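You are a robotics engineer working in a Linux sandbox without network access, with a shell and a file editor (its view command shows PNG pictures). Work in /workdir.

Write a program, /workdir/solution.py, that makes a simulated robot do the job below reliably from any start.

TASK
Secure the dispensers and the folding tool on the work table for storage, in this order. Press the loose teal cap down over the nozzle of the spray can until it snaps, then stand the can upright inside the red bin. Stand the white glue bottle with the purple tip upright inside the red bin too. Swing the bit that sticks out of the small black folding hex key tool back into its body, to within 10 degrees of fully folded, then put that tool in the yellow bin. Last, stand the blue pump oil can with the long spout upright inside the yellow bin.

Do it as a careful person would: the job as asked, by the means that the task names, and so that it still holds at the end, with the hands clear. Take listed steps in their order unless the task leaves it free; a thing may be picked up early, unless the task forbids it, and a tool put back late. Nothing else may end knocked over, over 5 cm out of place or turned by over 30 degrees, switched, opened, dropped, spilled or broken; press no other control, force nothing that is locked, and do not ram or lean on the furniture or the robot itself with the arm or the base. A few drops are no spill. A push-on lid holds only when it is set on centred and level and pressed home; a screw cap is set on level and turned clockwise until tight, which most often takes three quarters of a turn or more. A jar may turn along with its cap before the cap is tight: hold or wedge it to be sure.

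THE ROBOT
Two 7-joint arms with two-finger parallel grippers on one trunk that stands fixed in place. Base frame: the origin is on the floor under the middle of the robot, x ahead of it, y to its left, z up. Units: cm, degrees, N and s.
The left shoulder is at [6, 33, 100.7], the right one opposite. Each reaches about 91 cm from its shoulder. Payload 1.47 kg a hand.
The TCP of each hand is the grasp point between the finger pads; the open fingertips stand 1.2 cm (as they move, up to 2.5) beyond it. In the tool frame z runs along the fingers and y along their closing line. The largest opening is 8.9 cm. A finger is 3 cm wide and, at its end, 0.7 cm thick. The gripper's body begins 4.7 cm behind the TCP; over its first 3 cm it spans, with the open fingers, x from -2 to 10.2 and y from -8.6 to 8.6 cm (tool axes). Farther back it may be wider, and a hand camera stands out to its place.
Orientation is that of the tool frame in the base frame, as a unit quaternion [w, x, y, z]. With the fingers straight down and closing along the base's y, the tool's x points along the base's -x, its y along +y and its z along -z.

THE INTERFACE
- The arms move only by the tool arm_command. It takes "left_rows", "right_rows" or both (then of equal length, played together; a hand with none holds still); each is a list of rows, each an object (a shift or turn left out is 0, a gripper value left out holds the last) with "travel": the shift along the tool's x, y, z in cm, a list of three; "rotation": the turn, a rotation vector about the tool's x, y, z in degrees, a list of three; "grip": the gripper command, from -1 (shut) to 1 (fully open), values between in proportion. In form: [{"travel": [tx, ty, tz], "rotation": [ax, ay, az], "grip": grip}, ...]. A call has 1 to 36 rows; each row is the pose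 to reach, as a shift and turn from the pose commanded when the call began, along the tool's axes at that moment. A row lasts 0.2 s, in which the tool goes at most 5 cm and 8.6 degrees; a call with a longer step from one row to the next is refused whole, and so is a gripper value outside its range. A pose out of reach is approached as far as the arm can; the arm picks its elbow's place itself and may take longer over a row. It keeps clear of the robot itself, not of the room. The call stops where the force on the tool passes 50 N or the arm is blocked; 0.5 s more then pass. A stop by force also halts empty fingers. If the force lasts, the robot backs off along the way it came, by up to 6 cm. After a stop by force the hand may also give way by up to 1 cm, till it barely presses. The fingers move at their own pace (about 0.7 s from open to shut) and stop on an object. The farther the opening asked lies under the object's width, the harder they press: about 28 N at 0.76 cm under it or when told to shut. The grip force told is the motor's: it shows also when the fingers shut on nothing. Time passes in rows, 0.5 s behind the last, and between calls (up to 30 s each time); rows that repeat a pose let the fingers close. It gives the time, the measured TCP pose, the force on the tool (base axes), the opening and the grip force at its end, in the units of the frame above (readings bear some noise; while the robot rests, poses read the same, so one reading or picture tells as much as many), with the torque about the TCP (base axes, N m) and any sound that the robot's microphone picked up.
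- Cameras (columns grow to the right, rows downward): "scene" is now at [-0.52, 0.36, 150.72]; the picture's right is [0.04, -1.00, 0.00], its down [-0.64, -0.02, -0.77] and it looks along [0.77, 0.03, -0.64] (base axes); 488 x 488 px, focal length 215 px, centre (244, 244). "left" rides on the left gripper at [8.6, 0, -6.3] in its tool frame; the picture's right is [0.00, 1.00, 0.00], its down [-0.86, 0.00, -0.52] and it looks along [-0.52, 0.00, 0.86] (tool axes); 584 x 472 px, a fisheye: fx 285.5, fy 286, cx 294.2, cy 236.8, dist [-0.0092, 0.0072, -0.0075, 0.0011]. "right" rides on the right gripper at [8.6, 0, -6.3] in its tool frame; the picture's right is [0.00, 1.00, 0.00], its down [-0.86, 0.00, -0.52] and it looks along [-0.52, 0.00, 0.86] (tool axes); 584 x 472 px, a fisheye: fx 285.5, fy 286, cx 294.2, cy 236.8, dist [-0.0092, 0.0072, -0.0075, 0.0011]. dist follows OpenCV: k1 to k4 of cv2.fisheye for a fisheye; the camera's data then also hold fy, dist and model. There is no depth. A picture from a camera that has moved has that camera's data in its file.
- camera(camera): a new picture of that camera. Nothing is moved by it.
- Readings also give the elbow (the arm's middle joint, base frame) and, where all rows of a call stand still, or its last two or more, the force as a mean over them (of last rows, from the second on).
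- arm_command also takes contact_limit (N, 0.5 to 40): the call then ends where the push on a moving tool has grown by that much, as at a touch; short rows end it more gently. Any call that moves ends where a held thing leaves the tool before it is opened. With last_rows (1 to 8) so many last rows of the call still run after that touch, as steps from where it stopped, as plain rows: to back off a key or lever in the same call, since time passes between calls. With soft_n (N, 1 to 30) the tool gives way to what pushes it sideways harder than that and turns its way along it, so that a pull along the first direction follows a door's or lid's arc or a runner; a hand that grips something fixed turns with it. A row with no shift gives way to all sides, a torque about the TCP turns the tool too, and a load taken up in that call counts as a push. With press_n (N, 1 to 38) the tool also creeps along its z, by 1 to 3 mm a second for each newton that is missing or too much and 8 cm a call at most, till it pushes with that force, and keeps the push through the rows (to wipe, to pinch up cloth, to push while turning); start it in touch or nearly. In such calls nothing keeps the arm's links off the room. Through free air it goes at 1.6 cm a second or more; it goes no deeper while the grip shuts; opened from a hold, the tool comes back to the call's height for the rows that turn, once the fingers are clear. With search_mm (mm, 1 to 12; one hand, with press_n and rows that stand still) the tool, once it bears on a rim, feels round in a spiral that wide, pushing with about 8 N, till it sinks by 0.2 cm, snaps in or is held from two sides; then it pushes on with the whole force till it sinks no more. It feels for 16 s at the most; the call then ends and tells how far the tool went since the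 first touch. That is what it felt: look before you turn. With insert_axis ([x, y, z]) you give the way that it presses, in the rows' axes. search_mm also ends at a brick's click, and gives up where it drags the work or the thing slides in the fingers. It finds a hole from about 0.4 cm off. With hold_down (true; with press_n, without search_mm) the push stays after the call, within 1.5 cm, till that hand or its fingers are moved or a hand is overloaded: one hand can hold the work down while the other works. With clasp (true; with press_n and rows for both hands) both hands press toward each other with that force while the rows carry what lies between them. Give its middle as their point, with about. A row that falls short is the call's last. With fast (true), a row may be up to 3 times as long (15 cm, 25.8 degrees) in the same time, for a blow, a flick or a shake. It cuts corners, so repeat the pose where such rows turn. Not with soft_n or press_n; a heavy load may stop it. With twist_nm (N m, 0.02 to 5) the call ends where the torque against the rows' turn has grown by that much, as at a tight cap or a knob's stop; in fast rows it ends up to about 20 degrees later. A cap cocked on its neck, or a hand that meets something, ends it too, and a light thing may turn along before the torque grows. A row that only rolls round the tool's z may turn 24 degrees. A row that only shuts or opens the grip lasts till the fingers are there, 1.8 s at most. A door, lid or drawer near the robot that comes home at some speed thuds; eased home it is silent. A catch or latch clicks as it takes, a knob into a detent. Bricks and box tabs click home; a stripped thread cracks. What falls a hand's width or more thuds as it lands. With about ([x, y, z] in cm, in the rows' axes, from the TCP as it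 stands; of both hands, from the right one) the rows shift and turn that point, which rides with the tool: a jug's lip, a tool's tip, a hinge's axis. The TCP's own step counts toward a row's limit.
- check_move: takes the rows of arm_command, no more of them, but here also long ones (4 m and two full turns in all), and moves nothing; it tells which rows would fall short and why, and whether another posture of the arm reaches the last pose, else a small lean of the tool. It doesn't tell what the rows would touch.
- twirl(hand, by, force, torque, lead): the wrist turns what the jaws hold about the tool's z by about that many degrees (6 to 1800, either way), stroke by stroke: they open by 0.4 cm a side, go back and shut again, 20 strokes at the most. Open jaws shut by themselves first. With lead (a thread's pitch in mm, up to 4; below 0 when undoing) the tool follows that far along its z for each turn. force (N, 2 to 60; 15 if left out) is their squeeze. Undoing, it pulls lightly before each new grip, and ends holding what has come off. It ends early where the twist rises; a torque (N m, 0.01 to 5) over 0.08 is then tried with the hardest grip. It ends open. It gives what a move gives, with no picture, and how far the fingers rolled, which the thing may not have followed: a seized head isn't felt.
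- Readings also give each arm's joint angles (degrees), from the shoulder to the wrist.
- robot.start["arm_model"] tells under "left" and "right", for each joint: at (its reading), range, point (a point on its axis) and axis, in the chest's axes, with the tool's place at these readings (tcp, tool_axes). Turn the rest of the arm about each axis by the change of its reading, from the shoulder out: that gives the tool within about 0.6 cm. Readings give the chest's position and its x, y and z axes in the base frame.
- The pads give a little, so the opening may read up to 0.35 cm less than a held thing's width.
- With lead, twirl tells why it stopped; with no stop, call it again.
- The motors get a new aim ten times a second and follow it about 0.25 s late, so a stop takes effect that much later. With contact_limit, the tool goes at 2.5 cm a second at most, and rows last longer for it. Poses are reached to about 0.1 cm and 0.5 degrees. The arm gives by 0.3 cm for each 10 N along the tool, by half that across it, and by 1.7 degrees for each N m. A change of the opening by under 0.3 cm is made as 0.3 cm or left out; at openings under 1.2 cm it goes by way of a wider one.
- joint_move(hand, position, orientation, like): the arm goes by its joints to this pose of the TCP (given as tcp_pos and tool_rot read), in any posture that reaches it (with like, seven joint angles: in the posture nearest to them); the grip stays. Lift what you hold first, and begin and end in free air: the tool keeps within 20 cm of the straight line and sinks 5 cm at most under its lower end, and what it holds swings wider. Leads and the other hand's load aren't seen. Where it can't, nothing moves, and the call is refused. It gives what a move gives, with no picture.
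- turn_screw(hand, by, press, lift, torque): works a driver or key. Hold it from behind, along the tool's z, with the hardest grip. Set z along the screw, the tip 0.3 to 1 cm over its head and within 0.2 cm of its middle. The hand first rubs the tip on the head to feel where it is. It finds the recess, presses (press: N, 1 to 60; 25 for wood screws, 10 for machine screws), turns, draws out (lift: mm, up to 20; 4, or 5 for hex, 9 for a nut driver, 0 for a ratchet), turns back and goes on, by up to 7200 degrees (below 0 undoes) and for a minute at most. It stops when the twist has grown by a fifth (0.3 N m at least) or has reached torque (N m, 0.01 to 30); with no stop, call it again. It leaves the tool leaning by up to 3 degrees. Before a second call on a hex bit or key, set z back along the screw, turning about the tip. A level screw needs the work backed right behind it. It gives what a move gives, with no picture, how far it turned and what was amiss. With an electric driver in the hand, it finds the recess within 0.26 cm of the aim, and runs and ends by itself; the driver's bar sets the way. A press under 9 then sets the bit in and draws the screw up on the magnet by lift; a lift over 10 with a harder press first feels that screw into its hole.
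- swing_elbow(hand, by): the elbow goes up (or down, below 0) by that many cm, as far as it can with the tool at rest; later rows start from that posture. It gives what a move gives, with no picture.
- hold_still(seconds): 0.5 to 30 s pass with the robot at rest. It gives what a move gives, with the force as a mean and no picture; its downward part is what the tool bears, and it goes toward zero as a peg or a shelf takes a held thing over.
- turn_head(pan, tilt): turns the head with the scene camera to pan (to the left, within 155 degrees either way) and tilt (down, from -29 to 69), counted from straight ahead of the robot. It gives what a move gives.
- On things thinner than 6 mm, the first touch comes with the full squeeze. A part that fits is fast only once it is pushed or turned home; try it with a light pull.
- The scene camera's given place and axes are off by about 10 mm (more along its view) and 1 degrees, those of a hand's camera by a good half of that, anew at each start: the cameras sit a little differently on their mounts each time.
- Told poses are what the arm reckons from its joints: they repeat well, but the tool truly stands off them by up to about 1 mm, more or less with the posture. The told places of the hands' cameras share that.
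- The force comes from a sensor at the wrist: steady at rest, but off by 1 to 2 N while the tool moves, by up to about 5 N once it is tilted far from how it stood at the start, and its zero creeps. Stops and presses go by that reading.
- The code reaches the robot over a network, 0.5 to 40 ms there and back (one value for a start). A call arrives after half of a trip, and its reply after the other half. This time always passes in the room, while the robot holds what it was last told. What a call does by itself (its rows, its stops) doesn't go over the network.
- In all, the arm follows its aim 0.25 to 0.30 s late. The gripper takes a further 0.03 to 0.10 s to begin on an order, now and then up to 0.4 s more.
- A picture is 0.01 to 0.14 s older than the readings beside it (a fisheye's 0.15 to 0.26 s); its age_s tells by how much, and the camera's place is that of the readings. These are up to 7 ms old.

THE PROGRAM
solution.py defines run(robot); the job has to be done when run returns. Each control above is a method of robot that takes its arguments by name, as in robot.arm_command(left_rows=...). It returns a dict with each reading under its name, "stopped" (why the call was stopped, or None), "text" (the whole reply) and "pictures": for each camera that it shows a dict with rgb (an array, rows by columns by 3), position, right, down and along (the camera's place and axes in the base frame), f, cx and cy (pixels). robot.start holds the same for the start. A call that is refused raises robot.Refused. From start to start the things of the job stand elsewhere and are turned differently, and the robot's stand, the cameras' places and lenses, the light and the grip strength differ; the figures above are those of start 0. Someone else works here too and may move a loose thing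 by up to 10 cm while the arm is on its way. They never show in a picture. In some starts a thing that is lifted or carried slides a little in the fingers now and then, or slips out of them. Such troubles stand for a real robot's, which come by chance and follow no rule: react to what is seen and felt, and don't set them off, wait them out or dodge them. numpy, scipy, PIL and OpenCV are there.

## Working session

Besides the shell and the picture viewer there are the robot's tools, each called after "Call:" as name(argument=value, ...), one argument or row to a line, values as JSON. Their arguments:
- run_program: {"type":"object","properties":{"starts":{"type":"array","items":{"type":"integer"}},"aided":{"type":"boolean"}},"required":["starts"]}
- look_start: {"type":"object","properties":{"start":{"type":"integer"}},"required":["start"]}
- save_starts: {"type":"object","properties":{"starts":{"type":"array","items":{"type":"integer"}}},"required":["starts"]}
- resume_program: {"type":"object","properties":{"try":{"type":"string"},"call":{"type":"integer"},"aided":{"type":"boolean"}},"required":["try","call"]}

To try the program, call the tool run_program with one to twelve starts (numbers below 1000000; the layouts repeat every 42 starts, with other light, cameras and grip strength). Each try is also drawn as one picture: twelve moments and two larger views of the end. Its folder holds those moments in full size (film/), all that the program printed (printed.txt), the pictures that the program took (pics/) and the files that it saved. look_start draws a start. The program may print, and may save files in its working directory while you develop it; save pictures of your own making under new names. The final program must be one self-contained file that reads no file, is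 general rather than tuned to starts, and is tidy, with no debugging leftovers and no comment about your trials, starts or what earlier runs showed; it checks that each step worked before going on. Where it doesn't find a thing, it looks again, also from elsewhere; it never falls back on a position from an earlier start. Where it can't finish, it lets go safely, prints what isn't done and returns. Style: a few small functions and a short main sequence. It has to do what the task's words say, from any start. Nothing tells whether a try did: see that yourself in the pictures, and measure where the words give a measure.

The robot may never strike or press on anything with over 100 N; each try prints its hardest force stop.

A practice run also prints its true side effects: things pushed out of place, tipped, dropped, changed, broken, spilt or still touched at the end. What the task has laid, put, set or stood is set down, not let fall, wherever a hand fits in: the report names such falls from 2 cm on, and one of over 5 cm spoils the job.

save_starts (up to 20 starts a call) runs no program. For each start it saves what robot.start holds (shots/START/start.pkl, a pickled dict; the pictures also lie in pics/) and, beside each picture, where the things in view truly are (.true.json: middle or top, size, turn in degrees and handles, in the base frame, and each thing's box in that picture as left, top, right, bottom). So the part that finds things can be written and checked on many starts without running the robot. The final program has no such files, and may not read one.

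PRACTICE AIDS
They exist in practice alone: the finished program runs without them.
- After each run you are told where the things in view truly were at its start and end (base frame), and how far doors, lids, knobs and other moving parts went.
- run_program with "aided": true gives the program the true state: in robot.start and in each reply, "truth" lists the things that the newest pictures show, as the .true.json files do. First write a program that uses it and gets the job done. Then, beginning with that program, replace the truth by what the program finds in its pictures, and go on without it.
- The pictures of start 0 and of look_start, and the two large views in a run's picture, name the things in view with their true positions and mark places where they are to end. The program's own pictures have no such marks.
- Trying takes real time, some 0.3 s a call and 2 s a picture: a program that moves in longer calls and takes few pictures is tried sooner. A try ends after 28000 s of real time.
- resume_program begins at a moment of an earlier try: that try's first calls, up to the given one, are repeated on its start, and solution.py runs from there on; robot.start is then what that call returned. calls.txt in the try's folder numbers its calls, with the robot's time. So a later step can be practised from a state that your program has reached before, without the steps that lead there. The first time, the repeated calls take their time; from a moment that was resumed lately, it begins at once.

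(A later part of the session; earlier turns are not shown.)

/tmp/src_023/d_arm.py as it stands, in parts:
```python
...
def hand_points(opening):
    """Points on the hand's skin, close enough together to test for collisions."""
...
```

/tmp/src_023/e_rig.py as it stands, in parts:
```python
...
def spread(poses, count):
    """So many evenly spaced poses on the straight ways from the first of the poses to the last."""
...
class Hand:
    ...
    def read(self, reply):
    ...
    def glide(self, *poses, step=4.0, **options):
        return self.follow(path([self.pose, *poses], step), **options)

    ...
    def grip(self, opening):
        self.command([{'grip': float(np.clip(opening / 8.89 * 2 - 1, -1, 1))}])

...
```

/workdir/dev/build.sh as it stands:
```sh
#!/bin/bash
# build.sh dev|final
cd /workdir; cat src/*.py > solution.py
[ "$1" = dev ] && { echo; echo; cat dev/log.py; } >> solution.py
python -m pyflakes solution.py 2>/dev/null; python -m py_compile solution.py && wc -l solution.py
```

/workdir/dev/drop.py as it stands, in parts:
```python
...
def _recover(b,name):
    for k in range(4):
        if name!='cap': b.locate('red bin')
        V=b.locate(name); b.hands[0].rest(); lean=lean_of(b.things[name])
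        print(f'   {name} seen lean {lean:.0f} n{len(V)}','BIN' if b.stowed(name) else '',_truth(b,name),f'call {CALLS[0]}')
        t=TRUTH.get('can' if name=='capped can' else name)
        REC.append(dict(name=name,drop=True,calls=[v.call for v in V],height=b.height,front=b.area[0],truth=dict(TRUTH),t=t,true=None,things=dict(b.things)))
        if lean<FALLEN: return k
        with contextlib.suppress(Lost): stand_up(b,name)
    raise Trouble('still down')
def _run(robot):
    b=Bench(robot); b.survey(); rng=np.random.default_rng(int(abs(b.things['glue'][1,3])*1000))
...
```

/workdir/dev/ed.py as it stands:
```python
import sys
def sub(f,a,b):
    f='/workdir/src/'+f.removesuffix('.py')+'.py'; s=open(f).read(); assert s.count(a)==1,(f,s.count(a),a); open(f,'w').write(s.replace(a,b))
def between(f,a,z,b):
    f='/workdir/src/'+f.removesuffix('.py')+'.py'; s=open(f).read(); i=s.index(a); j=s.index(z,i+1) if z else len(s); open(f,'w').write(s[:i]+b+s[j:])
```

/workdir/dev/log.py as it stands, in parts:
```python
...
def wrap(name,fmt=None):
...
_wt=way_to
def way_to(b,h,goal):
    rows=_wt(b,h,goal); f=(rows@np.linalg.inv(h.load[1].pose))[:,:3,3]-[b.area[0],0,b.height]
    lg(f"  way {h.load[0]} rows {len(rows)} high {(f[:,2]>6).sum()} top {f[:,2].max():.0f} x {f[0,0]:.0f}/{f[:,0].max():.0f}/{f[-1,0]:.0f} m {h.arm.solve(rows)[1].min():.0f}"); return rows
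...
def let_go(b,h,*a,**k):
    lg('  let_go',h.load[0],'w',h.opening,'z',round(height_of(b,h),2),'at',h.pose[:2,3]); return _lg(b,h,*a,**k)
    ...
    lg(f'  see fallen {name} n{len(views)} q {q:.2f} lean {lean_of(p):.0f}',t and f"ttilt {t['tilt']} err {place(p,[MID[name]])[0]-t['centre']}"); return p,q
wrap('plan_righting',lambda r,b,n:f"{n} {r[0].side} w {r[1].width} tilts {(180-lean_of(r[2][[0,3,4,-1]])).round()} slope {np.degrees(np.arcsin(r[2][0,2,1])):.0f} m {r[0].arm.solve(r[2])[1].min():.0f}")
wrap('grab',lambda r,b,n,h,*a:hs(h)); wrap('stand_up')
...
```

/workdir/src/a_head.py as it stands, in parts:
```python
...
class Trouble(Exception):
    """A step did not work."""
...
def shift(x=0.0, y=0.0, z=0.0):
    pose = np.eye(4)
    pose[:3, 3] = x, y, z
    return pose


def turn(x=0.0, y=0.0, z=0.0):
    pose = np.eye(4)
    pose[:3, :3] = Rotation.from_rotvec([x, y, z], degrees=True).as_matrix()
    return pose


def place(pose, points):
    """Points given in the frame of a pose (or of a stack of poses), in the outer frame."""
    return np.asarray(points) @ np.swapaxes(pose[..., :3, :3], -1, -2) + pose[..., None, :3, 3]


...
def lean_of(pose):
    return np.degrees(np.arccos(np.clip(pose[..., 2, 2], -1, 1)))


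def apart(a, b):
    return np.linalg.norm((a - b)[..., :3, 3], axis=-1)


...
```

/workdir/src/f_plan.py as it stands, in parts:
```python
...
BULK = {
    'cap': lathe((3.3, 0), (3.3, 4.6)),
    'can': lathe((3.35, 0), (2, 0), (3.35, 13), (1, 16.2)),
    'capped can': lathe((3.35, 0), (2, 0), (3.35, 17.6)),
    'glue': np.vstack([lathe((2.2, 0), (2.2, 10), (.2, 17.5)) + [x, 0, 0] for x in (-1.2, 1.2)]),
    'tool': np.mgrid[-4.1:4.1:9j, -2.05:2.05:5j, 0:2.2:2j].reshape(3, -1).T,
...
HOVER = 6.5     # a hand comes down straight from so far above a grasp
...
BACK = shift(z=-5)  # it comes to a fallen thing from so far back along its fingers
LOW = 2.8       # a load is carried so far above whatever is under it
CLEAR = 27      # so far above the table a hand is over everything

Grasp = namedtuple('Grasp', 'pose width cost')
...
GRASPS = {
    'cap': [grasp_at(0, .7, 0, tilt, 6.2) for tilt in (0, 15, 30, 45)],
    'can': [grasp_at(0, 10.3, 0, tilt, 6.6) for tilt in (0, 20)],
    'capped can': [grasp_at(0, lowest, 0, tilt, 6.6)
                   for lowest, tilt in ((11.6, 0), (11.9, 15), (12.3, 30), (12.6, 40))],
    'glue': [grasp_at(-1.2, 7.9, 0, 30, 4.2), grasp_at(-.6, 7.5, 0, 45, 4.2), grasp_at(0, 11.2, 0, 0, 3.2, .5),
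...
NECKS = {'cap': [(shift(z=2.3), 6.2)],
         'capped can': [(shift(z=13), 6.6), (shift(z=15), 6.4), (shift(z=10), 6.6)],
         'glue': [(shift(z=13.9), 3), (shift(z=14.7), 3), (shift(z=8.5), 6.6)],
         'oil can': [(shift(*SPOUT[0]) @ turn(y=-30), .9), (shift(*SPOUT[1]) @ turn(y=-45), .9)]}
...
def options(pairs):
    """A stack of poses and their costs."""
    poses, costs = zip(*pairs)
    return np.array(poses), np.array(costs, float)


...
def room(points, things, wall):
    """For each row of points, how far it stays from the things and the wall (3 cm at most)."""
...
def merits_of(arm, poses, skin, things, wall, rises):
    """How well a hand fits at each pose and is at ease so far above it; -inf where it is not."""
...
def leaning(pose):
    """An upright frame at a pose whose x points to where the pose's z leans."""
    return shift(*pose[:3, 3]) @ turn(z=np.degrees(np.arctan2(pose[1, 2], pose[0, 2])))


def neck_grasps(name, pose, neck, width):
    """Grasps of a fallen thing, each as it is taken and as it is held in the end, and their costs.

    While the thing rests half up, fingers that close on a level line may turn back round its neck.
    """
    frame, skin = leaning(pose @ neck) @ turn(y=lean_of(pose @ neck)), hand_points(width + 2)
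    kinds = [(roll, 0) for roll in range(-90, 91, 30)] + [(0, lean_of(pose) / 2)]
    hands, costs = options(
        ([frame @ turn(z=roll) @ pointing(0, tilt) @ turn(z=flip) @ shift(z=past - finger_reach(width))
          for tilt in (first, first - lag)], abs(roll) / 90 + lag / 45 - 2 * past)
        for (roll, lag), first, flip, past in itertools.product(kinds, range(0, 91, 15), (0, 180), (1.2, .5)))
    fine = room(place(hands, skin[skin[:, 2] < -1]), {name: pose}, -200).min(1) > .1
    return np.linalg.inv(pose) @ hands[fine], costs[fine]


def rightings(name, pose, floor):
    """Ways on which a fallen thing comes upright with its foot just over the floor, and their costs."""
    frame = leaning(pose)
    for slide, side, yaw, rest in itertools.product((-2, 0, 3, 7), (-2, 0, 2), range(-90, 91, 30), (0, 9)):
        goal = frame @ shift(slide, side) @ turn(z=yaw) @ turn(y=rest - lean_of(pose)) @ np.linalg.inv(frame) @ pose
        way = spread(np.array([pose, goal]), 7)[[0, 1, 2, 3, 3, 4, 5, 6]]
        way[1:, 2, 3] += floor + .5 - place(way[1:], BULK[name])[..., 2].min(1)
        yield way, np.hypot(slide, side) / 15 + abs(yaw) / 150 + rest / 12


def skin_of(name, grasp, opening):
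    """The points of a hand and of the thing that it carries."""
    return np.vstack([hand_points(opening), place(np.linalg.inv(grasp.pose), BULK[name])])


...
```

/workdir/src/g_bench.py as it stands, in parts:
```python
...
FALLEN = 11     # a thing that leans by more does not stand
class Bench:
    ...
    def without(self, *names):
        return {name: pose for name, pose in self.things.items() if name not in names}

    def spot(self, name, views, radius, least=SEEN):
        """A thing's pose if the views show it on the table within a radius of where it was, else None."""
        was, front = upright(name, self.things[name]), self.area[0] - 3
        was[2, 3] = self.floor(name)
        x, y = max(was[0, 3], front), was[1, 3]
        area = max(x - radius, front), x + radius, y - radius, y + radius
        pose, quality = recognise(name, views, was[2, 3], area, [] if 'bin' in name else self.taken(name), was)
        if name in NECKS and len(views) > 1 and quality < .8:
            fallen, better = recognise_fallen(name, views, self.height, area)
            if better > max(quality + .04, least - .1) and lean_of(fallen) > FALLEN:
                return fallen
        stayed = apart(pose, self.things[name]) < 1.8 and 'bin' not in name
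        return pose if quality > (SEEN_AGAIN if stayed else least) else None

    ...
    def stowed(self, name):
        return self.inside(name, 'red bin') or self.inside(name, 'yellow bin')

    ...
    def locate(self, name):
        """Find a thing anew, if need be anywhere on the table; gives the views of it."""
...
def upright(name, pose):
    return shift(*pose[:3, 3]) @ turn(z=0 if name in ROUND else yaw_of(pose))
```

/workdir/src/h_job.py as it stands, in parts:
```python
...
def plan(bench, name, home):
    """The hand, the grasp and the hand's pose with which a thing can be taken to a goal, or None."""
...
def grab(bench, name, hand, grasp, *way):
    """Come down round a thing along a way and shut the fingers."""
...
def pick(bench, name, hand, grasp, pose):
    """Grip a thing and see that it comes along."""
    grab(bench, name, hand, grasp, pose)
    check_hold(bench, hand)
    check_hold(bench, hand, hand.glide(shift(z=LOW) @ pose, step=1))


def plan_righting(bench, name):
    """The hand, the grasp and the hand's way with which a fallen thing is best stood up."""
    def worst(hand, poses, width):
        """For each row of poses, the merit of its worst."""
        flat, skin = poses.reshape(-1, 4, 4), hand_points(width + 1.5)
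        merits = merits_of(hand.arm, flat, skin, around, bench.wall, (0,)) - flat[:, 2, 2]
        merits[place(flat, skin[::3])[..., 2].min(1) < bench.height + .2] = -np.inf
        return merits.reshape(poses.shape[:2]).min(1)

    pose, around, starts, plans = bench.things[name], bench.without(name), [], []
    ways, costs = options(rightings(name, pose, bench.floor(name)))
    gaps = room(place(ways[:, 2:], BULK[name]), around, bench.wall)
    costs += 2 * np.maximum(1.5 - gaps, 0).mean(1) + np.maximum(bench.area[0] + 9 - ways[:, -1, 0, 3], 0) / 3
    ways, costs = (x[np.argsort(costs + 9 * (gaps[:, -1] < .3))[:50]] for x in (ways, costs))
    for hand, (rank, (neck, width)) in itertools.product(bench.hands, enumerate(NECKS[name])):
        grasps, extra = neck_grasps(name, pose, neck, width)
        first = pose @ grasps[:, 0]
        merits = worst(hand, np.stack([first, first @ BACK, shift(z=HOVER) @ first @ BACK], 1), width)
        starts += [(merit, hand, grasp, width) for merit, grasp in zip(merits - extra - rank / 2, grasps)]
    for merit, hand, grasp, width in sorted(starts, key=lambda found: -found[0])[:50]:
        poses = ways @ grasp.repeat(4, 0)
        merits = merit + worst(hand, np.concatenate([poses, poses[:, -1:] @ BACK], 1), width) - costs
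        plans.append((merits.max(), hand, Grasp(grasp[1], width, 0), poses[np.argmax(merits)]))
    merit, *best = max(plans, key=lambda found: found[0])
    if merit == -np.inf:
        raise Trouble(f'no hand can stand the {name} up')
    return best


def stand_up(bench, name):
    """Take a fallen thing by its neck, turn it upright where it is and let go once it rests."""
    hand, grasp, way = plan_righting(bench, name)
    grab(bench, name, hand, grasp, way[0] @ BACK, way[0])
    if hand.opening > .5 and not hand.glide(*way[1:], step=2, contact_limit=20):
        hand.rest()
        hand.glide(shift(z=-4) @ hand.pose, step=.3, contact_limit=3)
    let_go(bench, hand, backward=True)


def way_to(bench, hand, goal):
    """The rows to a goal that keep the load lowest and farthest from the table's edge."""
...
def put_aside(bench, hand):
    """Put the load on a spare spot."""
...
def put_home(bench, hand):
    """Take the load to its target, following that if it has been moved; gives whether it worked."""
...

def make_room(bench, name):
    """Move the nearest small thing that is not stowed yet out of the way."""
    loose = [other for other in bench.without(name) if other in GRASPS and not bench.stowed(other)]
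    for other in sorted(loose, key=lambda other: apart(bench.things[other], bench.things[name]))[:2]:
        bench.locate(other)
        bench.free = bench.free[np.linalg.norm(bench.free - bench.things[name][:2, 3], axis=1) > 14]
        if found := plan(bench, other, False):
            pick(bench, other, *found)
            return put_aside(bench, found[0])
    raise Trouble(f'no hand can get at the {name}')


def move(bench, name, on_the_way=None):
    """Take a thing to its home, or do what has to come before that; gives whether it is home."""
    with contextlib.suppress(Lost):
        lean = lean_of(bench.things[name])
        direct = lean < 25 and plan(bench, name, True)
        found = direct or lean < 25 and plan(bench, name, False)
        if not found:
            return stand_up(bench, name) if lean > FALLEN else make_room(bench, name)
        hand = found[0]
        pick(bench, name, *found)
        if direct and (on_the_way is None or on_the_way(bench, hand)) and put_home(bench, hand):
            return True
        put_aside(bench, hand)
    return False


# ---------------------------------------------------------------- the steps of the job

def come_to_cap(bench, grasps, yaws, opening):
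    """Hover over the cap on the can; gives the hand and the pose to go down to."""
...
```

```bash
cd /workdir; cat > /tmp/e.py <<'EOF'
exec(open('/workdir/dev/ed.py').read())
sub('g_bench',"""        was, front = upright(name, self.things[name]), self.area[0] - 3
        was[2, 3] = self.floor(name)
        x, y = max(was[0, 3], front), was[1, 3]
        area = max(x - radius, front), x + radius, y - radius, y + radius
""","""        was, limits = upright(name, self.things[name]), np.reshape(self.area, (2, 2)) + [-3, 3]
        was[2, 3] = self.floor(name)
        area = np.ravel([np.clip(np.clip(at, *ends) + [-radius, radius], *ends) for at, ends in zip(was[:2, 3], limits)])
""")
sub('f_plan',"""    While the thing rests half up, fingers that close on a level line may turn back round its neck.
""","""    Until the thing is half up, its neck may pivot between fingers that close on a level line.
""")
between('f_plan',"def rightings(","def skin_of",'''def rightings(name, pose, floor):
    """Ways on which a fallen thing comes upright with its foot kept low, and their costs."""
    frame, floor = leaning(pose), max(floor, place(pose, BULK[name][:48])[:, 2].min())
    for slide, side, yaw, rest in itertools.product((-2, 0, 3, 7), (-2, 0, 2), range(-90, 91, 30), (0, 9)):
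        goal = frame @ shift(slide, side) @ turn(z=yaw) @ turn(y=rest - lean_of(pose)) @ np.linalg.inv(frame) @ pose
        way = spread(np.array([pose, goal]), 7)
        way[1:, 2, 3] += floor + .5 - place(way[1:], BULK[name])[..., 2].min(1)
        yield way, np.hypot(slide, side) / 15 + abs(yaw) / 150 + rest / 12


''')
sub('f_plan',"abs(roll) / 90 + lag / 45 - 2 * past)","abs(roll) / 90 + lag / 35 - 2 * past)")
between('h_job',"def plan_righting(","def way_to",'''def plan_righting(bench, name):
    """The hand, the grasp and the hand's way with which a fallen thing is best stood up, or None."""
    def worst(hand, poses, width):
        """For each row of poses, the merit of its worst."""
        flat, skin = poses.reshape(-1, 4, 4), hand_points(width + 1.2)
        merits = merits_of(hand.arm, flat, skin, around, bench.wall, (0,)) - flat[:, 2, 2]
        merits[place(flat, skin[::3])[..., 2].min(1) < bench.height + .2] = -np.inf
        return merits.reshape(poses.shape[:2]).min(1)

    pose, around, starts, plans = bench.things[name], bench.without(name), [], []
    ways, costs = options(rightings(name, pose, bench.floor(name)))
    gaps, inset = room(place(ways[:, 2:], BULK[name]), around, bench.wall), ways[:, -1, 0, 3] - bench.area[0]
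    costs += 2 * np.maximum(1.5 - gaps, 0).mean(1) + np.maximum(9 - inset, 0) / 3 + 9 * (inset < 4)
    ways, costs = (x[np.argsort(costs + 9 * (gaps[:, -1] < .3))[:50]] for x in (ways, costs))
    for hand, (rank, (neck, width)) in itertools.product(bench.hands, enumerate(NECKS[name])):
        grasps, extra = neck_grasps(name, pose, neck, width)
        first = pose @ grasps[:, 0]
        merits = worst(hand, np.stack([first, first @ BACK, shift(z=HOVER) @ first @ BACK], 1), width)
        starts += [(merit, hand, grasp, width) for merit, grasp in zip(merits - extra - rank / 2, grasps)]
    for merit, hand, grasp, width in sorted(starts, key=lambda found: -found[0])[:50]:
        poses = ways @ spread(grasp, 4)[[0, 1, 2, 3, 3, 3, 3]]
        merits = merit + worst(hand, np.concatenate([poses, poses[:, -1:] @ BACK], 1), width) - costs
        plans.append((merits.max(), hand, Grasp(grasp[1], width, 0), poses[np.argmax(merits)]))
    merit, *best = max(plans, key=lambda found: found[0])
    return best if merit > -np.inf else None


def stand_up(bench, name, hand, grasp, way):
    """Raise a fallen thing by its neck, lightly held at first, and let go once it rests upright."""
    grab(bench, name, hand, grasp, way[0] @ BACK, way[0])
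    for opening, part in (hand.opening - .2, way[1:4]), (0, way[4:]):
        hand.grip(opening)
        if hand.opening < .5 or hand.glide(*part, step=2, contact_limit=20):
            break
    else:
        hand.rest()
        hand.glide(shift(z=-5) @ hand.pose, step=.3, contact_limit=3)
    let_go(bench, hand, backward=True)


''')
between('h_job',"def make_room(","# ---------------------------------------------------------------- the steps",'''def make_room(bench, name):
    """Move a small thing that stands near this one, and is not stowed yet, out of the way."""
    bench.free = bench.free[np.linalg.norm(bench.free - bench.things[name][:2, 3], axis=1) > NEAR]
    for other in sorted(bench.without(name), key=lambda other: apart(bench.things[other], bench.things[name])):
        if other in GRASPS and not bench.stowed(other) and apart(bench.things[other], bench.things[name]) < NEAR:
            bench.locate(other)
            if found := plan(bench, other, False):
                pick(bench, other, *found)
                return put_aside(bench, found[0])
    raise Trouble(f'no hand can get at the {name}')


def move(bench, name, on_the_way=None):
    """Take a thing to its home, or do what has to come before that; gives whether it is home."""
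    with contextlib.suppress(Lost):
        lean = lean_of(bench.things[name])
        direct = lean < 25 and plan(bench, name, True)
        if found := direct or lean < 25 and plan(bench, name, False):
            hand = found[0]
            pick(bench, name, *found)
            if direct and (on_the_way is None or on_the_way(bench, hand)) and put_home(bench, hand):
                return True
            put_aside(bench, hand)
        elif found := lean > FALLEN and plan_righting(bench, name):
            stand_up(bench, name, *found)
        else:
            make_room(bench, name)
    return False


''')
sub('f_plan',"CLEAR = 27 ","NEAR = 15      # a thing so near another may be in the way to it\nCLEAR = 27 ")
EOF
python /tmp/e.py
python - <<'EOF'
import re
s=open('/workdir/dev/log.py').read()
s=s.replace('''wrap('plan_righting',lambda r,b,n:f"{n} {r[0].side} w {r[1].width} tilts {(180-lean_of(r[2][[0,3,4,-1]])).round()}''','''wrap('plan_righting',lambda r,b,n:r and f"{n} {r[0].side} w {r[1].width} tilts {(180-lean_of(r[2][[0,3,-1]])).round()}''')
open('/workdir/dev/log.py','w').write(s)
s=open('/workdir/dev/drop.py').read()
s=s.replace("with contextlib.suppress(Lost): stand_up(b,name)","""with contextlib.suppress(Lost):
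            f=plan_righting(b,name)
            stand_up(b,name,*f) if f else make_room(b,name)""")
open('/workdir/dev/drop.py','w').write(s)
EOF
dev/build.sh dev; grep -h "see c" runs/022_start{2,7}/log.txt | head -12;  python - <<'EOF'
import json,glob,numpy as np
for s in (2,7,17):
    T={}
    for f in glob.glob(f'/workdir/shots/{s}/**/*.true.json',recursive=True):
        d=json.load(open(f)); d=d if isinstance(d,list) else d.get('things',d)
        for t in d:
            if 'centre' in t: T[t['name']]=np.array(t['centre'][:2])
    if 'lid' in T: print(s,{k:round(float(np.linalg.norm(v-T['lid'])),1) for k,v in T.items() if np.linalg.norm(v-T['lid'])<25})
EOF
```

```text
1558 solution.py
[43 50s]   see cap n10 q 0.59 [57.   22.96 71.54]   err [-0.   -0.04] ttilt 0
[43 50s]   see can n10 q 0.63 [56.01 13.06 71.54]   err [ 0.01 -0.04] ttilt 0
[50 61s]   see can n2 q 0.68 [55.99 13.04 71.54]  moved 0.0 err [-0.01 -0.06] ttilt 0
[56 66s]   see cap n2 q 0.84 [56.98 22.99 71.54]  moved 0.0 err [-0.02 -0.01] ttilt 0
[62 71s]   see can n2 q 0.68 [55.97 13.06 71.54]  moved 0.0 err [-0.03 -0.04] ttilt 0
[67 79s]   see can n1 q 0.44 [56.17 13.28 71.54]  moved 0.3 err [0.17 0.18] ttilt 0
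[80 101s]   see can n2 q 0.61 [66.98 12.   71.54]  moved 0.1 err [-0.02 -0.  ] ttilt 0
[86 106s]   see cap n2 q 0.85 [56.99 22.98 71.54]  moved 0.0 err [-0.01 -0.02] ttilt 0
[91 113s]   see cap n1 q 0.73 [56.97 22.94 71.54]  moved 0.0 err [-0.03 -0.06] ttilt 0
[96 121s]   see can n1 q 0.50 [67.17 11.72 71.54]  moved 0.3 err [ 0.17 -0.28] ttilt 0
[106 135s]   see can n2 q 0.63 [66.97 11.98 71.54]  moved 0.0 err [-0.03 -0.02] ttilt 0
[111 142s]   see capped can n1 q 0.80 [66.99 12.   71.54]  moved 0.0 err [-0.01  0.  ] ttilt 0
2 {'contact cleaner can': 10.0, 'folding hex key tool': 11.1, 'lid': 0.0}
7 {'contact cleaner can': 9.6, 'fold-out cross-head bit': 11.9, 'folding hex key tool': 9.8, 'parts bin': 17.6, 'lid': 0.0}
17 {'contact cleaner can': 10.6, 'lid': 0.0, 'spare nozzle wheel': 19.5}
```

Call:
run_program(
  starts=[0,14,17,18,19,20,21,22,23,24],
  aided=true,
)

```text
start 0: the program ran to its end; ended at 401 s after 264 calls; force stops 0; side effects: none; picture: runs/026_start0/film.png
truly, at the start (base frame, cm): contact cleaner can middle [60.6, 7.5, 79.6], turned -45.0 degrees; glue bottle middle [71.9, -36.4, 80.2], turned -20.0 degrees; folding hex key tool middle [71.6, 16.9, 72.6], turned 35.0 degrees; parts bin middle [65.0, 37.1, 77.7], turned -147.0 degrees; oil can middle [76.3, -55.2, 80.8], turned 32.0 degrees; parts bin middle [67.8, -13.7, 77.7], turned -161.0 degrees
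truly, at the end (base frame, cm): contact cleaner can middle [65.8, -8.0, 80.0], turned -43.0 degrees; glue bottle middle [68.4, -15.4, 80.6], turned 65.0 degrees; fold-out cross-head bit middle [63.0, 41.5, 73.1], turned to 0.2 degrees (shut 0.0, open 180.0); folding hex key tool middle [64.2, 42.1, 73.0], turned 123.0 degrees; parts bin middle [65.0, 37.1, 77.7], turned -147.0 degrees; oil can middle [66.6, 30.6, 81.2], turned 76.0 degrees
truly, parts that move: fold-out cross-head bit turns from 0 (shut) to 180 (open) degrees: 178 at the start, -0 to 178 on the way, 0.2 at the end; five millimetre hex key turns from 0 (shut) to 180 (open) degrees: 0 at the start, 0 to 0.1 on the way, 0.1 at the end; six millimetre hex key turns from 0 (shut) to 180 (open) degrees: 0 at the start, 0 to 0.1 on the way, 0.1 at the end; four millimetre hex key turns from 0 (shut) to 180 (open) degrees: 0 at the start, 0 to 0.1 on the way, 0.1 at the end; three millimetre hex key turns from 0 (shut) to 180 (open) degrees: 0 at the start, 0 to 0.1 on the way, 0.1 at the end; two millimetre hex key turns from 0 (shut) to 180 (open) degrees: 0 at the start, 0 to 0.1 on the way, 0.1 at the end; hand vacuum switch turns from -11 (shut) to 11 (open) degrees: -11 at the start, -11 to -11 on the way, -11 at the end; dust cup release button slides from 0 (shut) to 3 (open) mm: -0 at the start, -0 to -0 on the way, -0 at the end

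start 14: the program ran to its end; ended at 311 s after 200 calls; force stops 0; side effects: none; picture: runs/026_start14/film.png
truly, at the start (base frame, cm): contact cleaner can middle [66.9, 20.7, 79.6], turned -5.0 degrees; parts bin top [61.2, -8.8, 71.9], turned 117.0 degrees; glue bottle middle [60.5, -27.3, 80.2], turned -165.0 degrees; fold-out cross-head bit middle [71.6, 15.6, 72.5], turned to 178.0 degrees (shut 0.0, open 180.0); folding hex key tool middle [72.3, 10.4, 72.6], turned 10.0 degrees; parts bin middle [65.9, 43.9, 77.7], turned 16.0 degrees; oil can middle [78.6, -57.7, 80.8], turned 66.0 degrees; parts bin middle [61.2, -8.8, 77.7], turned 117.0 degrees
truly, at the end (base frame, cm): contact cleaner can middle [66.8, -6.0, 80.0], turned -2.0 degrees; parts bin top [61.2, -8.8, 71.9], turned 117.0 degrees; glue bottle middle [59.6, -9.6, 80.6], turned 161.0 degrees; fold-out cross-head bit middle [67.7, 12.8, 72.7], turned to 0.0 degrees (shut 0.0, open 180.0); folding hex key tool middle [66.8, 11.8, 72.6], turned -30.0 degrees; parts bin middle [65.9, 43.9, 77.7], turned 16.0 degrees; oil can middle [78.6, -57.7, 80.8], turned 66.0 degrees; grey fan plug middle [55.0, -72.5, 93.0], turned -180.0 degrees
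truly, parts that move: fold-out cross-head bit turns from 0 (shut) to 180 (open) degrees: 178 at the start, -0 to 178 on the way, 0 at the end; five millimetre hex key turns from 0 (shut) to 180 (open) degrees: 0 at the start, 0 to 0.1 on the way, 0.1 at the end; six millimetre hex key turns from 0 (shut) to 180 (open) degrees: 0 at the start, 0 to 0.1 on the way, 0.1 at the end; four millimetre hex key turns from 0 (shut) to 180 (open) degrees: 0 at the start, 0 to 0.1 on the way, 0.1 at the end; fan rotor turns from 0 (shut) to 360 (open) degrees: -0 at the start, -0 to -0 on the way, -0 at the end; hand vacuum switch turns from -11 (shut) to 11 (open) degrees: -11 at the start, -11 to -11 on the way, -11 at the end; two millimetre hex key turns from 0 (shut) to 180 (open) degrees: 0 at the start, 0 to 0.1 on the way, 0.1 at the end; three millimetre hex key turns from 0 (shut) to 180 (open) degrees: 0 at the start, 0 to 0.1 on the way, 0.1 at the end
Stopped: row 1 steps farther than a row can; nothing moved. Not done: folding the tool and putting it in the yellow bin; standing the oil can in the yellow bin

start 17: the program ran to its end; ended at 483 s after 313 calls; force stops 0; side effects: none; picture: runs/026_start17/film.png
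truly, at the start (base frame, cm): contact cleaner can middle [42.6, 27.3, 79.6], turned -135.0 degrees; parts bin top [33.4, 1.5, 71.9], turned 5.0 degrees; glue bottle middle [34.8, -26.3, 80.2], turned -48.0 degrees; folding hex key tool middle [69.6, 20.5, 72.6], turned -32.0 degrees; parts bin middle [36.4, 48.7, 77.7], turned 4.0 degrees; oil can middle [41.4, -43.9, 80.8], turned 161.0 degrees; parts bin top [36.4, 48.7, 71.9], turned 4.0 degrees; parts bin middle [33.4, 1.5, 77.7], turned 5.0 degrees; lid middle [32.0, 28.0, 73.8], turned 90.0 degrees; spare nozzle wheel middle [34.7, 9.9, 72.4], turned 5.0 degrees; hand vacuum cord middle [57.6, -7.5, 72.1]; spare nozzle wheel middle [29.3, 8.7, 72.4], turned 5.0 degrees; silver hand vacuum middle [68.4, -9.3, 79.7], turned 85.0 degrees; black hand vacuum plug middle [59.5, 20.0, 73.4], turned -25.0 degrees
truly, at the end (base frame, cm): contact cleaner can middle [33.8, -4.8, 80.0], turned -130.0 degrees; parts bin top [33.3, 1.5, 71.9], turned 5.0 degrees; glue bottle middle [35.2, 4.0, 80.6], turned 3.0 degrees; fold-out cross-head bit middle [38.7, 44.3, 73.1], turned to 0.3 degrees (shut 0.0, open 180.0); folding hex key tool middle [37.4, 44.4, 73.0], turned -87.0 degrees; parts bin middle [36.4, 48.7, 77.7], turned 4.0 degrees; oil can middle [38.1, 50.0, 81.2], turned 129.0 degrees; parts bin top [36.4, 48.7, 71.9], turned 4.0 degrees; grey fan plug middle [30.0, -67.5, 93.0], turned -180.0 degrees; six millimetre hex key middle [35.3, 43.7, 73.0], turned to 0.1 degrees (shut 0.0, open 180.0); five millimetre hex key middle [35.3, 44.6, 73.0], turned to 0.1 degrees (shut 0.0, open 180.0); three millimetre hex key middle [39.5, 43.6, 73.1], turned to 0.1 degrees (shut 0.0, open 180.0); four millimetre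 hex key middle [35.2, 45.3, 73.0], turned to 0.1 degrees (shut 0.0, open 180.0); two millimetre hex key middle [39.4, 45.4, 73.1], turned to 0.1 degrees (shut 0.0, open 180.0); fan cord middle [50.8, -54.2, 74.9]; lid middle [33.8, -4.8, 87.2], turned 88.0 degrees
truly, parts that move: fold-out cross-head bit turns from 0 (shut) to 180 (open) degrees: 178 at the start, -0 to 178 on the way, 0.3 at the end; four millimetre hex key turns from 0 (shut) to 180 (open) degrees: 0 at the start, 0 to 0.1 on the way, 0.1 at the end; five millimetre hex key turns from 0 (shut) to 180 (open) degrees: 0 at the start, 0 to 0.1 on the way, 0.1 at the end; six millimetre hex key turns from 0 (shut) to 180 (open) degrees: 0 at the start, 0 to 0.1 on the way, 0.1 at the end; hand vacuum switch turns from -11 (shut) to 11 (open) degrees: -11 at the start, -11 to -11 on the way, -11 at the end; dust cup release button slides from 0 (shut) to 3 (open) mm: -0 at the start, -0 to -0 on the way, -0 at the end; fan rotor turns from 0 (shut) to 360 (open) degrees: -0 at the start, -0 to -0 on the way, -0 at the end; two millimetre hex key turns from 0 (shut) to 180 (open) degrees: 0 at the start, 0 to 0.1 on the way, 0.1 at the end

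start 18: the program ran to its end; ended at 473 s after 313 calls; force stops 0; side effects: hand vac was pushed out of place; picture: runs/026_start18/film.png
truly, at the start (base frame, cm): contact cleaner can middle [52.7, 24.0, 79.6], turned 59.0 degrees; parts bin top [45.2, -1.7, 71.9], turned -168.0 degrees; glue bottle middle [37.9, -28.2, 80.2], turned -151.0 degrees; folding hex key tool middle [59.0, 11.6, 72.6], turned -2.0 degrees; parts bin middle [52.6, 49.5, 77.7], turned 168.0 degrees; oil can middle [64.7, -48.2, 80.8], turned 177.0 degrees; parts bin top [52.6, 49.5, 71.9], turned 168.0 degrees; lid middle [42.0, 28.0, 73.8], turned 90.0 degrees; parts bin middle [45.2, -1.7, 77.7], turned -168.0 degrees; spare nozzle wheel middle [45.0, -10.1, 72.4], turned -168.0 degrees; spare nozzle wheel middle [50.2, -8.3, 72.4], turned -168.0 degrees
truly, at the end (base frame, cm): contact cleaner can middle [43.9, 4.4, 80.0], turned 52.0 degrees; parts bin top [45.2, -1.7, 71.9], turned -168.0 degrees; glue bottle middle [45.6, -3.4, 80.6], turned -79.0 degrees; fold-out cross-head bit middle [52.2, 46.7, 73.1], turned to 0.1 degrees (shut 0.0, open 180.0); folding hex key tool middle [52.8, 45.4, 73.0], turned 33.0 degrees; parts bin middle [52.6, 49.5, 77.7], turned 168.0 degrees; oil can middle [57.6, 52.7, 81.2], turned 138.0 degrees; parts bin top [52.6, 49.5, 71.9], turned 168.0 degrees; grey fan plug middle [40.0, -67.5, 93.0], turned 180.0 degrees; five millimetre hex key middle [53.7, 43.5, 73.0], turned to 0.1 degrees (shut 0.0, open 180.0); six millimetre hex key middle [54.4, 44.0, 73.0], turned to 0.1 degrees (shut 0.0, open 180.0)
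truly, parts that move: fold-out cross-head bit turns from 0 (shut) to 180 (open) degrees: 178 at the start, -0 to 178 on the way, 0.1 at the end; five millimetre hex key turns from 0 (shut) to 180 (open) degrees: 0 at the start, 0 to 0.1 on the way, 0.1 at the end; six millimetre hex key turns from 0 (shut) to 180 (open) degrees: 0 at the start, 0 to 0.1 on the way, 0.1 at the end; four millimetre hex key turns from 0 (shut) to 180 (open) degrees: 0 at the start, 0 to 0.1 on the way, 0.1 at the end; fan rotor turns from 0 (shut) to 360 (open) degrees: -0 at the start, -0 to -0 on the way, -0 at the end; three millimetre hex key turns from 0 (shut) to 180 (open) degrees: 0 at the start, 0 to 0.1 on the way, 0.1 at the end; two millimetre hex key turns from 0 (shut) to 180 (open) degrees: 0 at the start, 0 to 0.1 on the way, 0.1 at the end; hand vacuum switch turns from -11 (shut) to 11 (open) degrees: -11 at the start, -11 to -11 on the way, -11 at the end

start 19: the program ran to its end; ended at 417 s after 271 calls; force stops 0; side effects: none; picture: runs/026_start19/film.png
truly, at the start (base frame, cm): contact cleaner can middle [47.8, 18.7, 79.6], turned 33.0 degrees; parts bin top [53.0, 0.0, 71.9], turned -180.0 degrees; glue bottle middle [52.0, -18.1, 80.2], turned 98.0 degrees; folding hex key tool middle [59.9, 24.3, 72.6], turned -62.0 degrees; parts bin middle [48.4, 51.1, 77.7], turned 0.0 degrees; oil can middle [68.2, -44.8, 80.8], turned 1.0 degrees; parts bin top [48.4, 51.1, 71.9], turned 0.0 degrees; lid middle [47.0, 33.0, 73.8], turned 90.0 degrees; parts bin middle [53.0, 0.0, 77.7], turned -180.0 degrees; six millimetre hex key middle [58.3, 22.8, 72.7], turned to 0.0 degrees (shut 0.0, open 180.0); spare nozzle wheel middle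 [51.0, -8.2, 72.4], turned -180.0 degrees; spare nozzle wheel middle [56.5, -7.5, 72.4], turned -180.0 degrees
truly, at the end (base frame, cm): contact cleaner can middle [52.9, 6.5, 80.0], turned 33.0 degrees; parts bin top [53.0, 0.0, 71.9], turned -180.0 degrees; glue bottle middle [53.1, -1.5, 80.6], turned 90.0 degrees; fold-out cross-head bit middle [50.3, 46.3, 73.1], turned to 0.1 degrees (shut 0.0, open 180.0); folding hex key tool middle [49.0, 46.5, 73.0], turned -90.0 degrees; parts bin middle [48.4, 51.1, 77.7], turned 0.0 degrees; oil can middle [46.3, 52.5, 81.2], turned 42.0 degrees; grey fan plug middle [45.0, -62.5, 93.0], turned -180.0 degrees; six millimetre hex key middle [46.9, 45.9, 73.0], turned to 0.1 degrees (shut 0.0, open 180.0); five millimetre hex key middle [46.9, 46.8, 73.0], turned to 0.1 degrees (shut 0.0, open 180.0); four millimetre hex key middle [46.9, 47.4, 73.0], turned to 0.1 degrees (shut 0.0, open 180.0)
truly, parts that move: six millimetre hex key turns from 0 (shut) to 180 (open) degrees: 0 at the start, 0 to 0.1 on the way, 0.1 at the end; fold-out cross-head bit turns from 0 (shut) to 180 (open) degrees: 178 at the start, -0 to 178 on the way, 0.1 at the end; five millimetre hex key turns from 0 (shut) to 180 (open) degrees: 0 at the start, 0 to 0.1 on the way, 0.1 at the end; fan rotor turns from 0 (shut) to 360 (open) degrees: -0 at the start, -0 to -0 on the way, -0 at the end; four millimetre hex key turns from 0 (shut) to 180 (open) degrees: 0 at the start, 0 to 0.1 on the way, 0.1 at the end; two millimetre hex key turns from 0 (shut) to 180 (open) degrees: 0 at the start, 0 to 0.1 on the way, 0.1 at the end; three millimetre hex key turns from 0 (shut) to 180 (open) degrees: 0 at the start, 0 to 0 on the way, 0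 at the end; hand vacuum switch turns from -11 (shut) to 11 (open) degrees: -11 at the start, -11 to -11 on the way, -11 at the end

start 20: the program ran to its end; ended at 436 s after 274 calls; force stops 0; side effects: none; picture: runs/026_start20/film.png
truly, at the start (base frame, cm): contact cleaner can middle [67.6, 25.0, 79.6], turned -8.0 degrees; parts bin top [55.6, -4.8, 71.9], turned 30.0 degrees; glue bottle middle [47.4, -26.0, 80.2], turned -115.0 degrees; folding hex key tool middle [66.0, 15.0, 72.6], turned 90.0 degrees; parts bin middle [61.2, 46.4, 77.7], turned 85.0 degrees; oil can middle [51.0, -47.0, 80.8], turned -78.0 degrees; parts bin top [61.2, 46.4, 71.9], turned 85.0 degrees; parts bin middle [55.6, -4.8, 77.7], turned 30.0 degrees; spare nozzle wheel middle [53.3, 3.3, 72.4], turned 30.0 degrees
truly, at the end (base frame, cm): contact cleaner can middle [58.9, -10.3, 80.0], turned -8.0 degrees; glue bottle middle [53.1, -4.6, 80.6], turned -106.0 degrees; fold-out cross-head bit middle [65.5, 45.6, 73.1], turned to 0.1 degrees (shut 0.0, open 180.0); folding hex key tool middle [65.9, 46.9, 73.0], turned 175.0 degrees; parts bin middle [61.2, 46.4, 77.7], turned 85.0 degrees; oil can middle [56.1, 49.1, 81.2], turned -52.0 degrees; parts bin top [61.2, 46.4, 71.9], turned 85.0 degrees; grey fan plug middle [50.0, -67.5, 93.0], turned -180.0 degrees
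truly, parts that move: fold-out cross-head bit turns from 0 (shut) to 180 (open) degrees: 178 at the start, -0 to 178 on the way, 0.1 at the end; five millimetre hex key turns from 0 (shut) to 180 (open) degrees: 0 at the start, 0 to 0.1 on the way, 0.1 at the end; six millimetre hex key turns from 0 (shut) to 180 (open) degrees: 0 at the start, 0 to 0.1 on the way, 0.1 at the end; four millimetre hex key turns from 0 (shut) to 180 (open) degrees: 0 at the start, 0 to 0.1 on the way, 0.1 at the end; three millimetre hex key turns from 0 (shut) to 180 (open) degrees: 0 at the start, 0 to 0 on the way, 0 at the end; hand vacuum switch turns from -11 (shut) to 11 (open) degrees: -11 at the start, -11 to -11 on the way, -11 at the end; fan rotor turns from 0 (shut) to 360 (open) degrees: -0 at the start, -0 to -0 on the way, -0 at the end; two millimetre hex key turns from 0 (shut) to 180 (open) degrees: 0 at the start, 0 to 0.1 on the way, 0.1 at the end

start 21: the program ran to its end; ended at 432 s after 310 calls; force stops 0; side effects: none; picture: runs/026_start21/film.png
truly, at the start (base frame, cm): contact cleaner can middle [73.2, 19.0, 79.6], turned -3.0 degrees; glue bottle middle [72.4, -32.3, 80.2], turned 163.0 degrees; folding hex key tool middle [69.2, 9.3, 72.6], turned 19.0 degrees; parts bin middle [67.7, 46.4, 77.7], turned -178.0 degrees; oil can middle [75.3, -51.0, 80.8], turned 74.0 degrees
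truly, at the end (base frame, cm): contact cleaner can middle [66.3, -20.7, 80.0], turned 6.0 degrees; glue bottle middle [68.6, -13.1, 80.6], turned 147.0 degrees; fold-out cross-head bit middle [74.8, -2.3, 73.7], turned to 9.6 degrees (shut 0.0, open 180.0); folding hex key tool middle [76.1, -2.9, 73.5], turned 157.0 degrees; parts bin middle [67.7, 46.4, 77.7], turned -178.0 degrees; oil can middle [75.3, -51.0, 80.8], turned 74.0 degrees; parts bin top [67.7, 46.4, 71.9], turned -178.0 degrees; grey fan plug middle [60.0, -72.5, 93.0], turned -180.0 degrees; lid middle [66.3, -20.7, 87.2], turned 99.0 degrees
truly, parts that move: fold-out cross-head bit turns from 0 (shut) to 180 (open) degrees: 178 at the start, -0 to 178 on the way, 9.6 at the end; five millimetre hex key turns from 0 (shut) to 180 (open) degrees: 0 at the start, 0 to 17.1 on the way, 17.1 at the end; six millimetre hex key turns from 0 (shut) to 180 (open) degrees: 0 at the start, 0 to 19.8 on the way, 19.8 at the end; four millimetre hex key turns from 0 (shut) to 180 (open) degrees: 0 at the start, 0 to 18 on the way, 18 at the end; two millimetre hex key turns from 0 (shut) to 180 (open) degrees: 0 at the start, 0 to 13.5 on the way, 7.1 at the end; three millimetre hex key turns from 0 (shut) to 180 (open) degrees: 0 at the start, 0 to 13.4 on the way, 5.2 at the end; hand vacuum switch turns from -11 (shut) to 11 (open) degrees: -11 at the start, -11 to -11 on the way, -11 at the end; fan rotor turns from 0 (shut) to 360 (open) degrees: -0 at the start, -0 to -0 on the way, -0 at the end
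Stopped: the tool cannot be found. Not done: folding the tool and putting it in the yellow bin; standing the oil can in the yellow bin

start 22: the program ran to its end; ended at 242 s after 189 calls; force stops 0; side effects: none; picture: runs/026_start22/film.png
truly, at the start (base frame, cm): contact cleaner can middle [60.3, 5.7, 79.6], turned -74.0 degrees; parts bin top [61.9, -9.4, 71.9], turned -90.0 degrees; glue bottle middle [72.3, -32.3, 80.2], turned 11.0 degrees; folding hex key tool middle [70.2, 28.1, 72.6], turned -83.0 degrees; parts bin middle [62.5, 46.5, 77.7], turned 68.0 degrees; oil can middle [61.6, -48.0, 80.8], turned 8.0 degrees; lid middle [57.0, 23.0, 73.8], turned 90.0 degrees
truly, at the end (base frame, cm): contact cleaner can middle [60.3, 5.7, 79.6], turned -74.0 degrees; parts bin top [61.9, -9.4, 71.9], turned -90.0 degrees; glue bottle middle [72.3, -32.3, 80.2], turned 11.0 degrees; fold-out cross-head bit middle [75.5, 28.5, 72.7], turned to 180.0 degrees (shut 0.0, open 180.0); folding hex key tool middle [70.2, 28.1, 72.6], turned -83.0 degrees; parts bin middle [62.5, 46.5, 77.7], turned 68.0 degrees; oil can middle [61.6, -48.0, 80.8], turned 8.0 degrees; parts bin top [62.5, 46.5, 71.9], turned 68.0 degrees; grey fan plug middle [55.0, -72.5, 93.0], turned -180.0 degrees
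truly, parts that move: fold-out cross-head bit turns from 0 (shut) to 180 (open) degrees: 180 at the start, 180 to 180 on the way, 180 at the end; six millimetre hex key turns from 0 (shut) to 180 (open) degrees: 0 at the start, 0 to 0 on the way, 0 at the end; five millimetre hex key turns from 0 (shut) to 180 (open) degrees: 0 at the start, 0 to 0 on the way, 0 at the end; four millimetre hex key turns from 0 (shut) to 180 (open) degrees: 0 at the start, 0 to 0 on the way, 0 at the end; fan rotor turns from 0 (shut) to 360 (open) degrees: -0 at the start, -0 to -0 on the way, -0 at the end; hand vacuum switch turns from -11 (shut) to 11 (open) degrees: -11 at the start, -11 to -11 on the way, -11 at the end; two millimetre hex key turns from 0 (shut) to 180 (open) degrees: 0 at the start, 0 to 0 on the way, 0 at the end; three millimetre hex key turns from 0 (shut) to 180 (open) degrees: 0 at the start, 0 to 0 on the way, 0 at the end
Stopped: the cap could not be set on the can. Not done: capping the spray can; standing the can in the red bin; standing the glue in the red bin; folding the tool and putting it in the yellow bin; standing the oil can in the yellow bin

start 23: the program ran to its end; ended at 417 s after 276 calls; force stops 0; side effects: none; picture: runs/026_start23/film.png
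truly, at the start (base frame, cm): contact cleaner can middle [58.4, 10.5, 79.6], turned -67.0 degrees; glue bottle middle [53.7, -32.2, 80.2], turned 112.0 degrees; folding hex key tool middle [68.9, 13.1, 72.6], turned 41.0 degrees; parts bin middle [58.8, 42.0, 77.7], turned 91.0 degrees; oil can middle [79.2, -42.0, 80.8], turned 9.0 degrees; parts bin top [58.8, 42.0, 71.9], turned 91.0 degrees; lid middle [57.0, 23.0, 73.8], turned 90.0 degrees
truly, at the end (base frame, cm): contact cleaner can middle [67.7, -5.1, 80.0], turned -63.0 degrees; parts bin top [67.1, -11.5, 71.9], turned 174.0 degrees; glue bottle middle [67.0, -13.3, 80.6], turned 84.0 degrees; fold-out cross-head bit middle [63.6, 42.8, 73.1], turned to 0.1 degrees (shut 0.0, open 180.0); folding hex key tool middle [63.5, 41.4, 73.0], turned 2.0 degrees; parts bin middle [58.8, 42.0, 77.7], turned 91.0 degrees; oil can middle [52.6, 39.7, 81.2], turned 50.0 degrees; parts bin top [58.8, 42.0, 71.9], turned 91.0 degrees; grey fan plug middle [55.0, -72.5, 93.0], turned 180.0 degrees
truly, parts that move: fold-out cross-head bit turns from 0 (shut) to 180 (open) degrees: 178 at the start, -0 to 178 on the way, 0.1 at the end; five millimetre hex key turns from 0 (shut) to 180 (open) degrees: 0 at the start, 0 to 0.1 on the way, 0.1 at the end; six millimetre hex key turns from 0 (shut) to 180 (open) degrees: 0 at the start, 0 to 0.1 on the way, 0.1 at the end; four millimetre hex key turns from 0 (shut) to 180 (open) degrees: 0 at the start, 0 to 0.1 on the way, 0.1 at the end; three millimetre hex key turns from 0 (shut) to 180 (open) degrees: 0 at the start, 0 to 0.1 on the way, 0.1 at the end; fan rotor turns from 0 (shut) to 360 (open) degrees: -0 at the start, -0 to -0 on the way, -0 at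 the end; hand vacuum switch turns from -11 (shut) to 11 (open) degrees: -11 at the start, -11 to -11 on the way, -11 at the end; two millimetre hex key turns from 0 (shut) to 180 (open) degrees: 0 at the start, 0 to 0.1 on the way, 0.1 at the end

start 24: the program ran to its end; ended at 434 s after 273 calls; force stops 0; side effects: none; picture: runs/026_start24/film.png
truly, at the start (base frame, cm): contact cleaner can middle [54.6, 1.8, 79.6], turned 89.0 degrees; glue bottle middle [66.2, -35.0, 80.2], turned -174.0 degrees; folding hex key tool middle [70.9, 12.5, 72.6], turned -30.0 degrees; parts bin middle [63.1, 36.5, 77.7], turned 100.0 degrees; oil can middle [54.2, -42.8, 80.8], turned 101.0 degrees; parts bin top [63.1, 36.5, 71.9], turned 100.0 degrees; lid middle [57.0, 18.0, 73.8], turned 90.0 degrees
truly, at the end (base frame, cm): contact cleaner can middle [63.2, -11.8, 80.0], turned 89.0 degrees; parts bin top [64.4, -18.0, 71.9], turned -170.0 degrees; glue bottle middle [64.9, -19.7, 80.6], turned -123.0 degrees; fold-out cross-head bit middle [67.6, 39.4, 73.1], turned to 0.1 degrees (shut 0.0, open 180.0); folding hex key tool middle [67.6, 38.0, 73.0], turned 10.0 degrees; parts bin middle [63.1, 36.5, 77.7], turned 100.0 degrees; oil can middle [57.4, 33.3, 81.2], turned 58.0 degrees; parts bin top [63.1, 36.5, 71.9], turned 100.0 degrees; grey fan plug middle [55.0, -77.5, 93.0], turned 180.0 degrees
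truly, parts that move: fold-out cross-head bit turns from 0 (shut) to 180 (open) degrees: 178 at the start, -0 to 178 on the way, 0.1 at the end; six millimetre hex key turns from 0 (shut) to 180 (open) degrees: 0 at the start, 0 to 0.1 on the way, 0.1 at the end; five millimetre hex key turns from 0 (shut) to 180 (open) degrees: 0 at the start, 0 to 0.1 on the way, 0.1 at the end; four millimetre hex key turns from 0 (shut) to 180 (open) degrees: 0 at the start, 0 to 0.1 on the way, 0.1 at the end; hand vacuum switch turns from -11 (shut) to 11 (open) degrees: -11 at the start, -11 to -11 on the way, -11 at the end; fan rotor turns from 0 (shut) to 360 (open) degrees: -0 at the start, -0 to -0 on the way, -0 at the end; three millimetre hex key turns from 0 (shut) to 180 (open) degrees: 0 at the start, 0 to 0.1 on the way, 0.1 at the end; two millimetre hex key turns from 0 (shut) to 180 (open) degrees: 0 at the start, 0 to 0.1 on the way, 0.1 at the end
```

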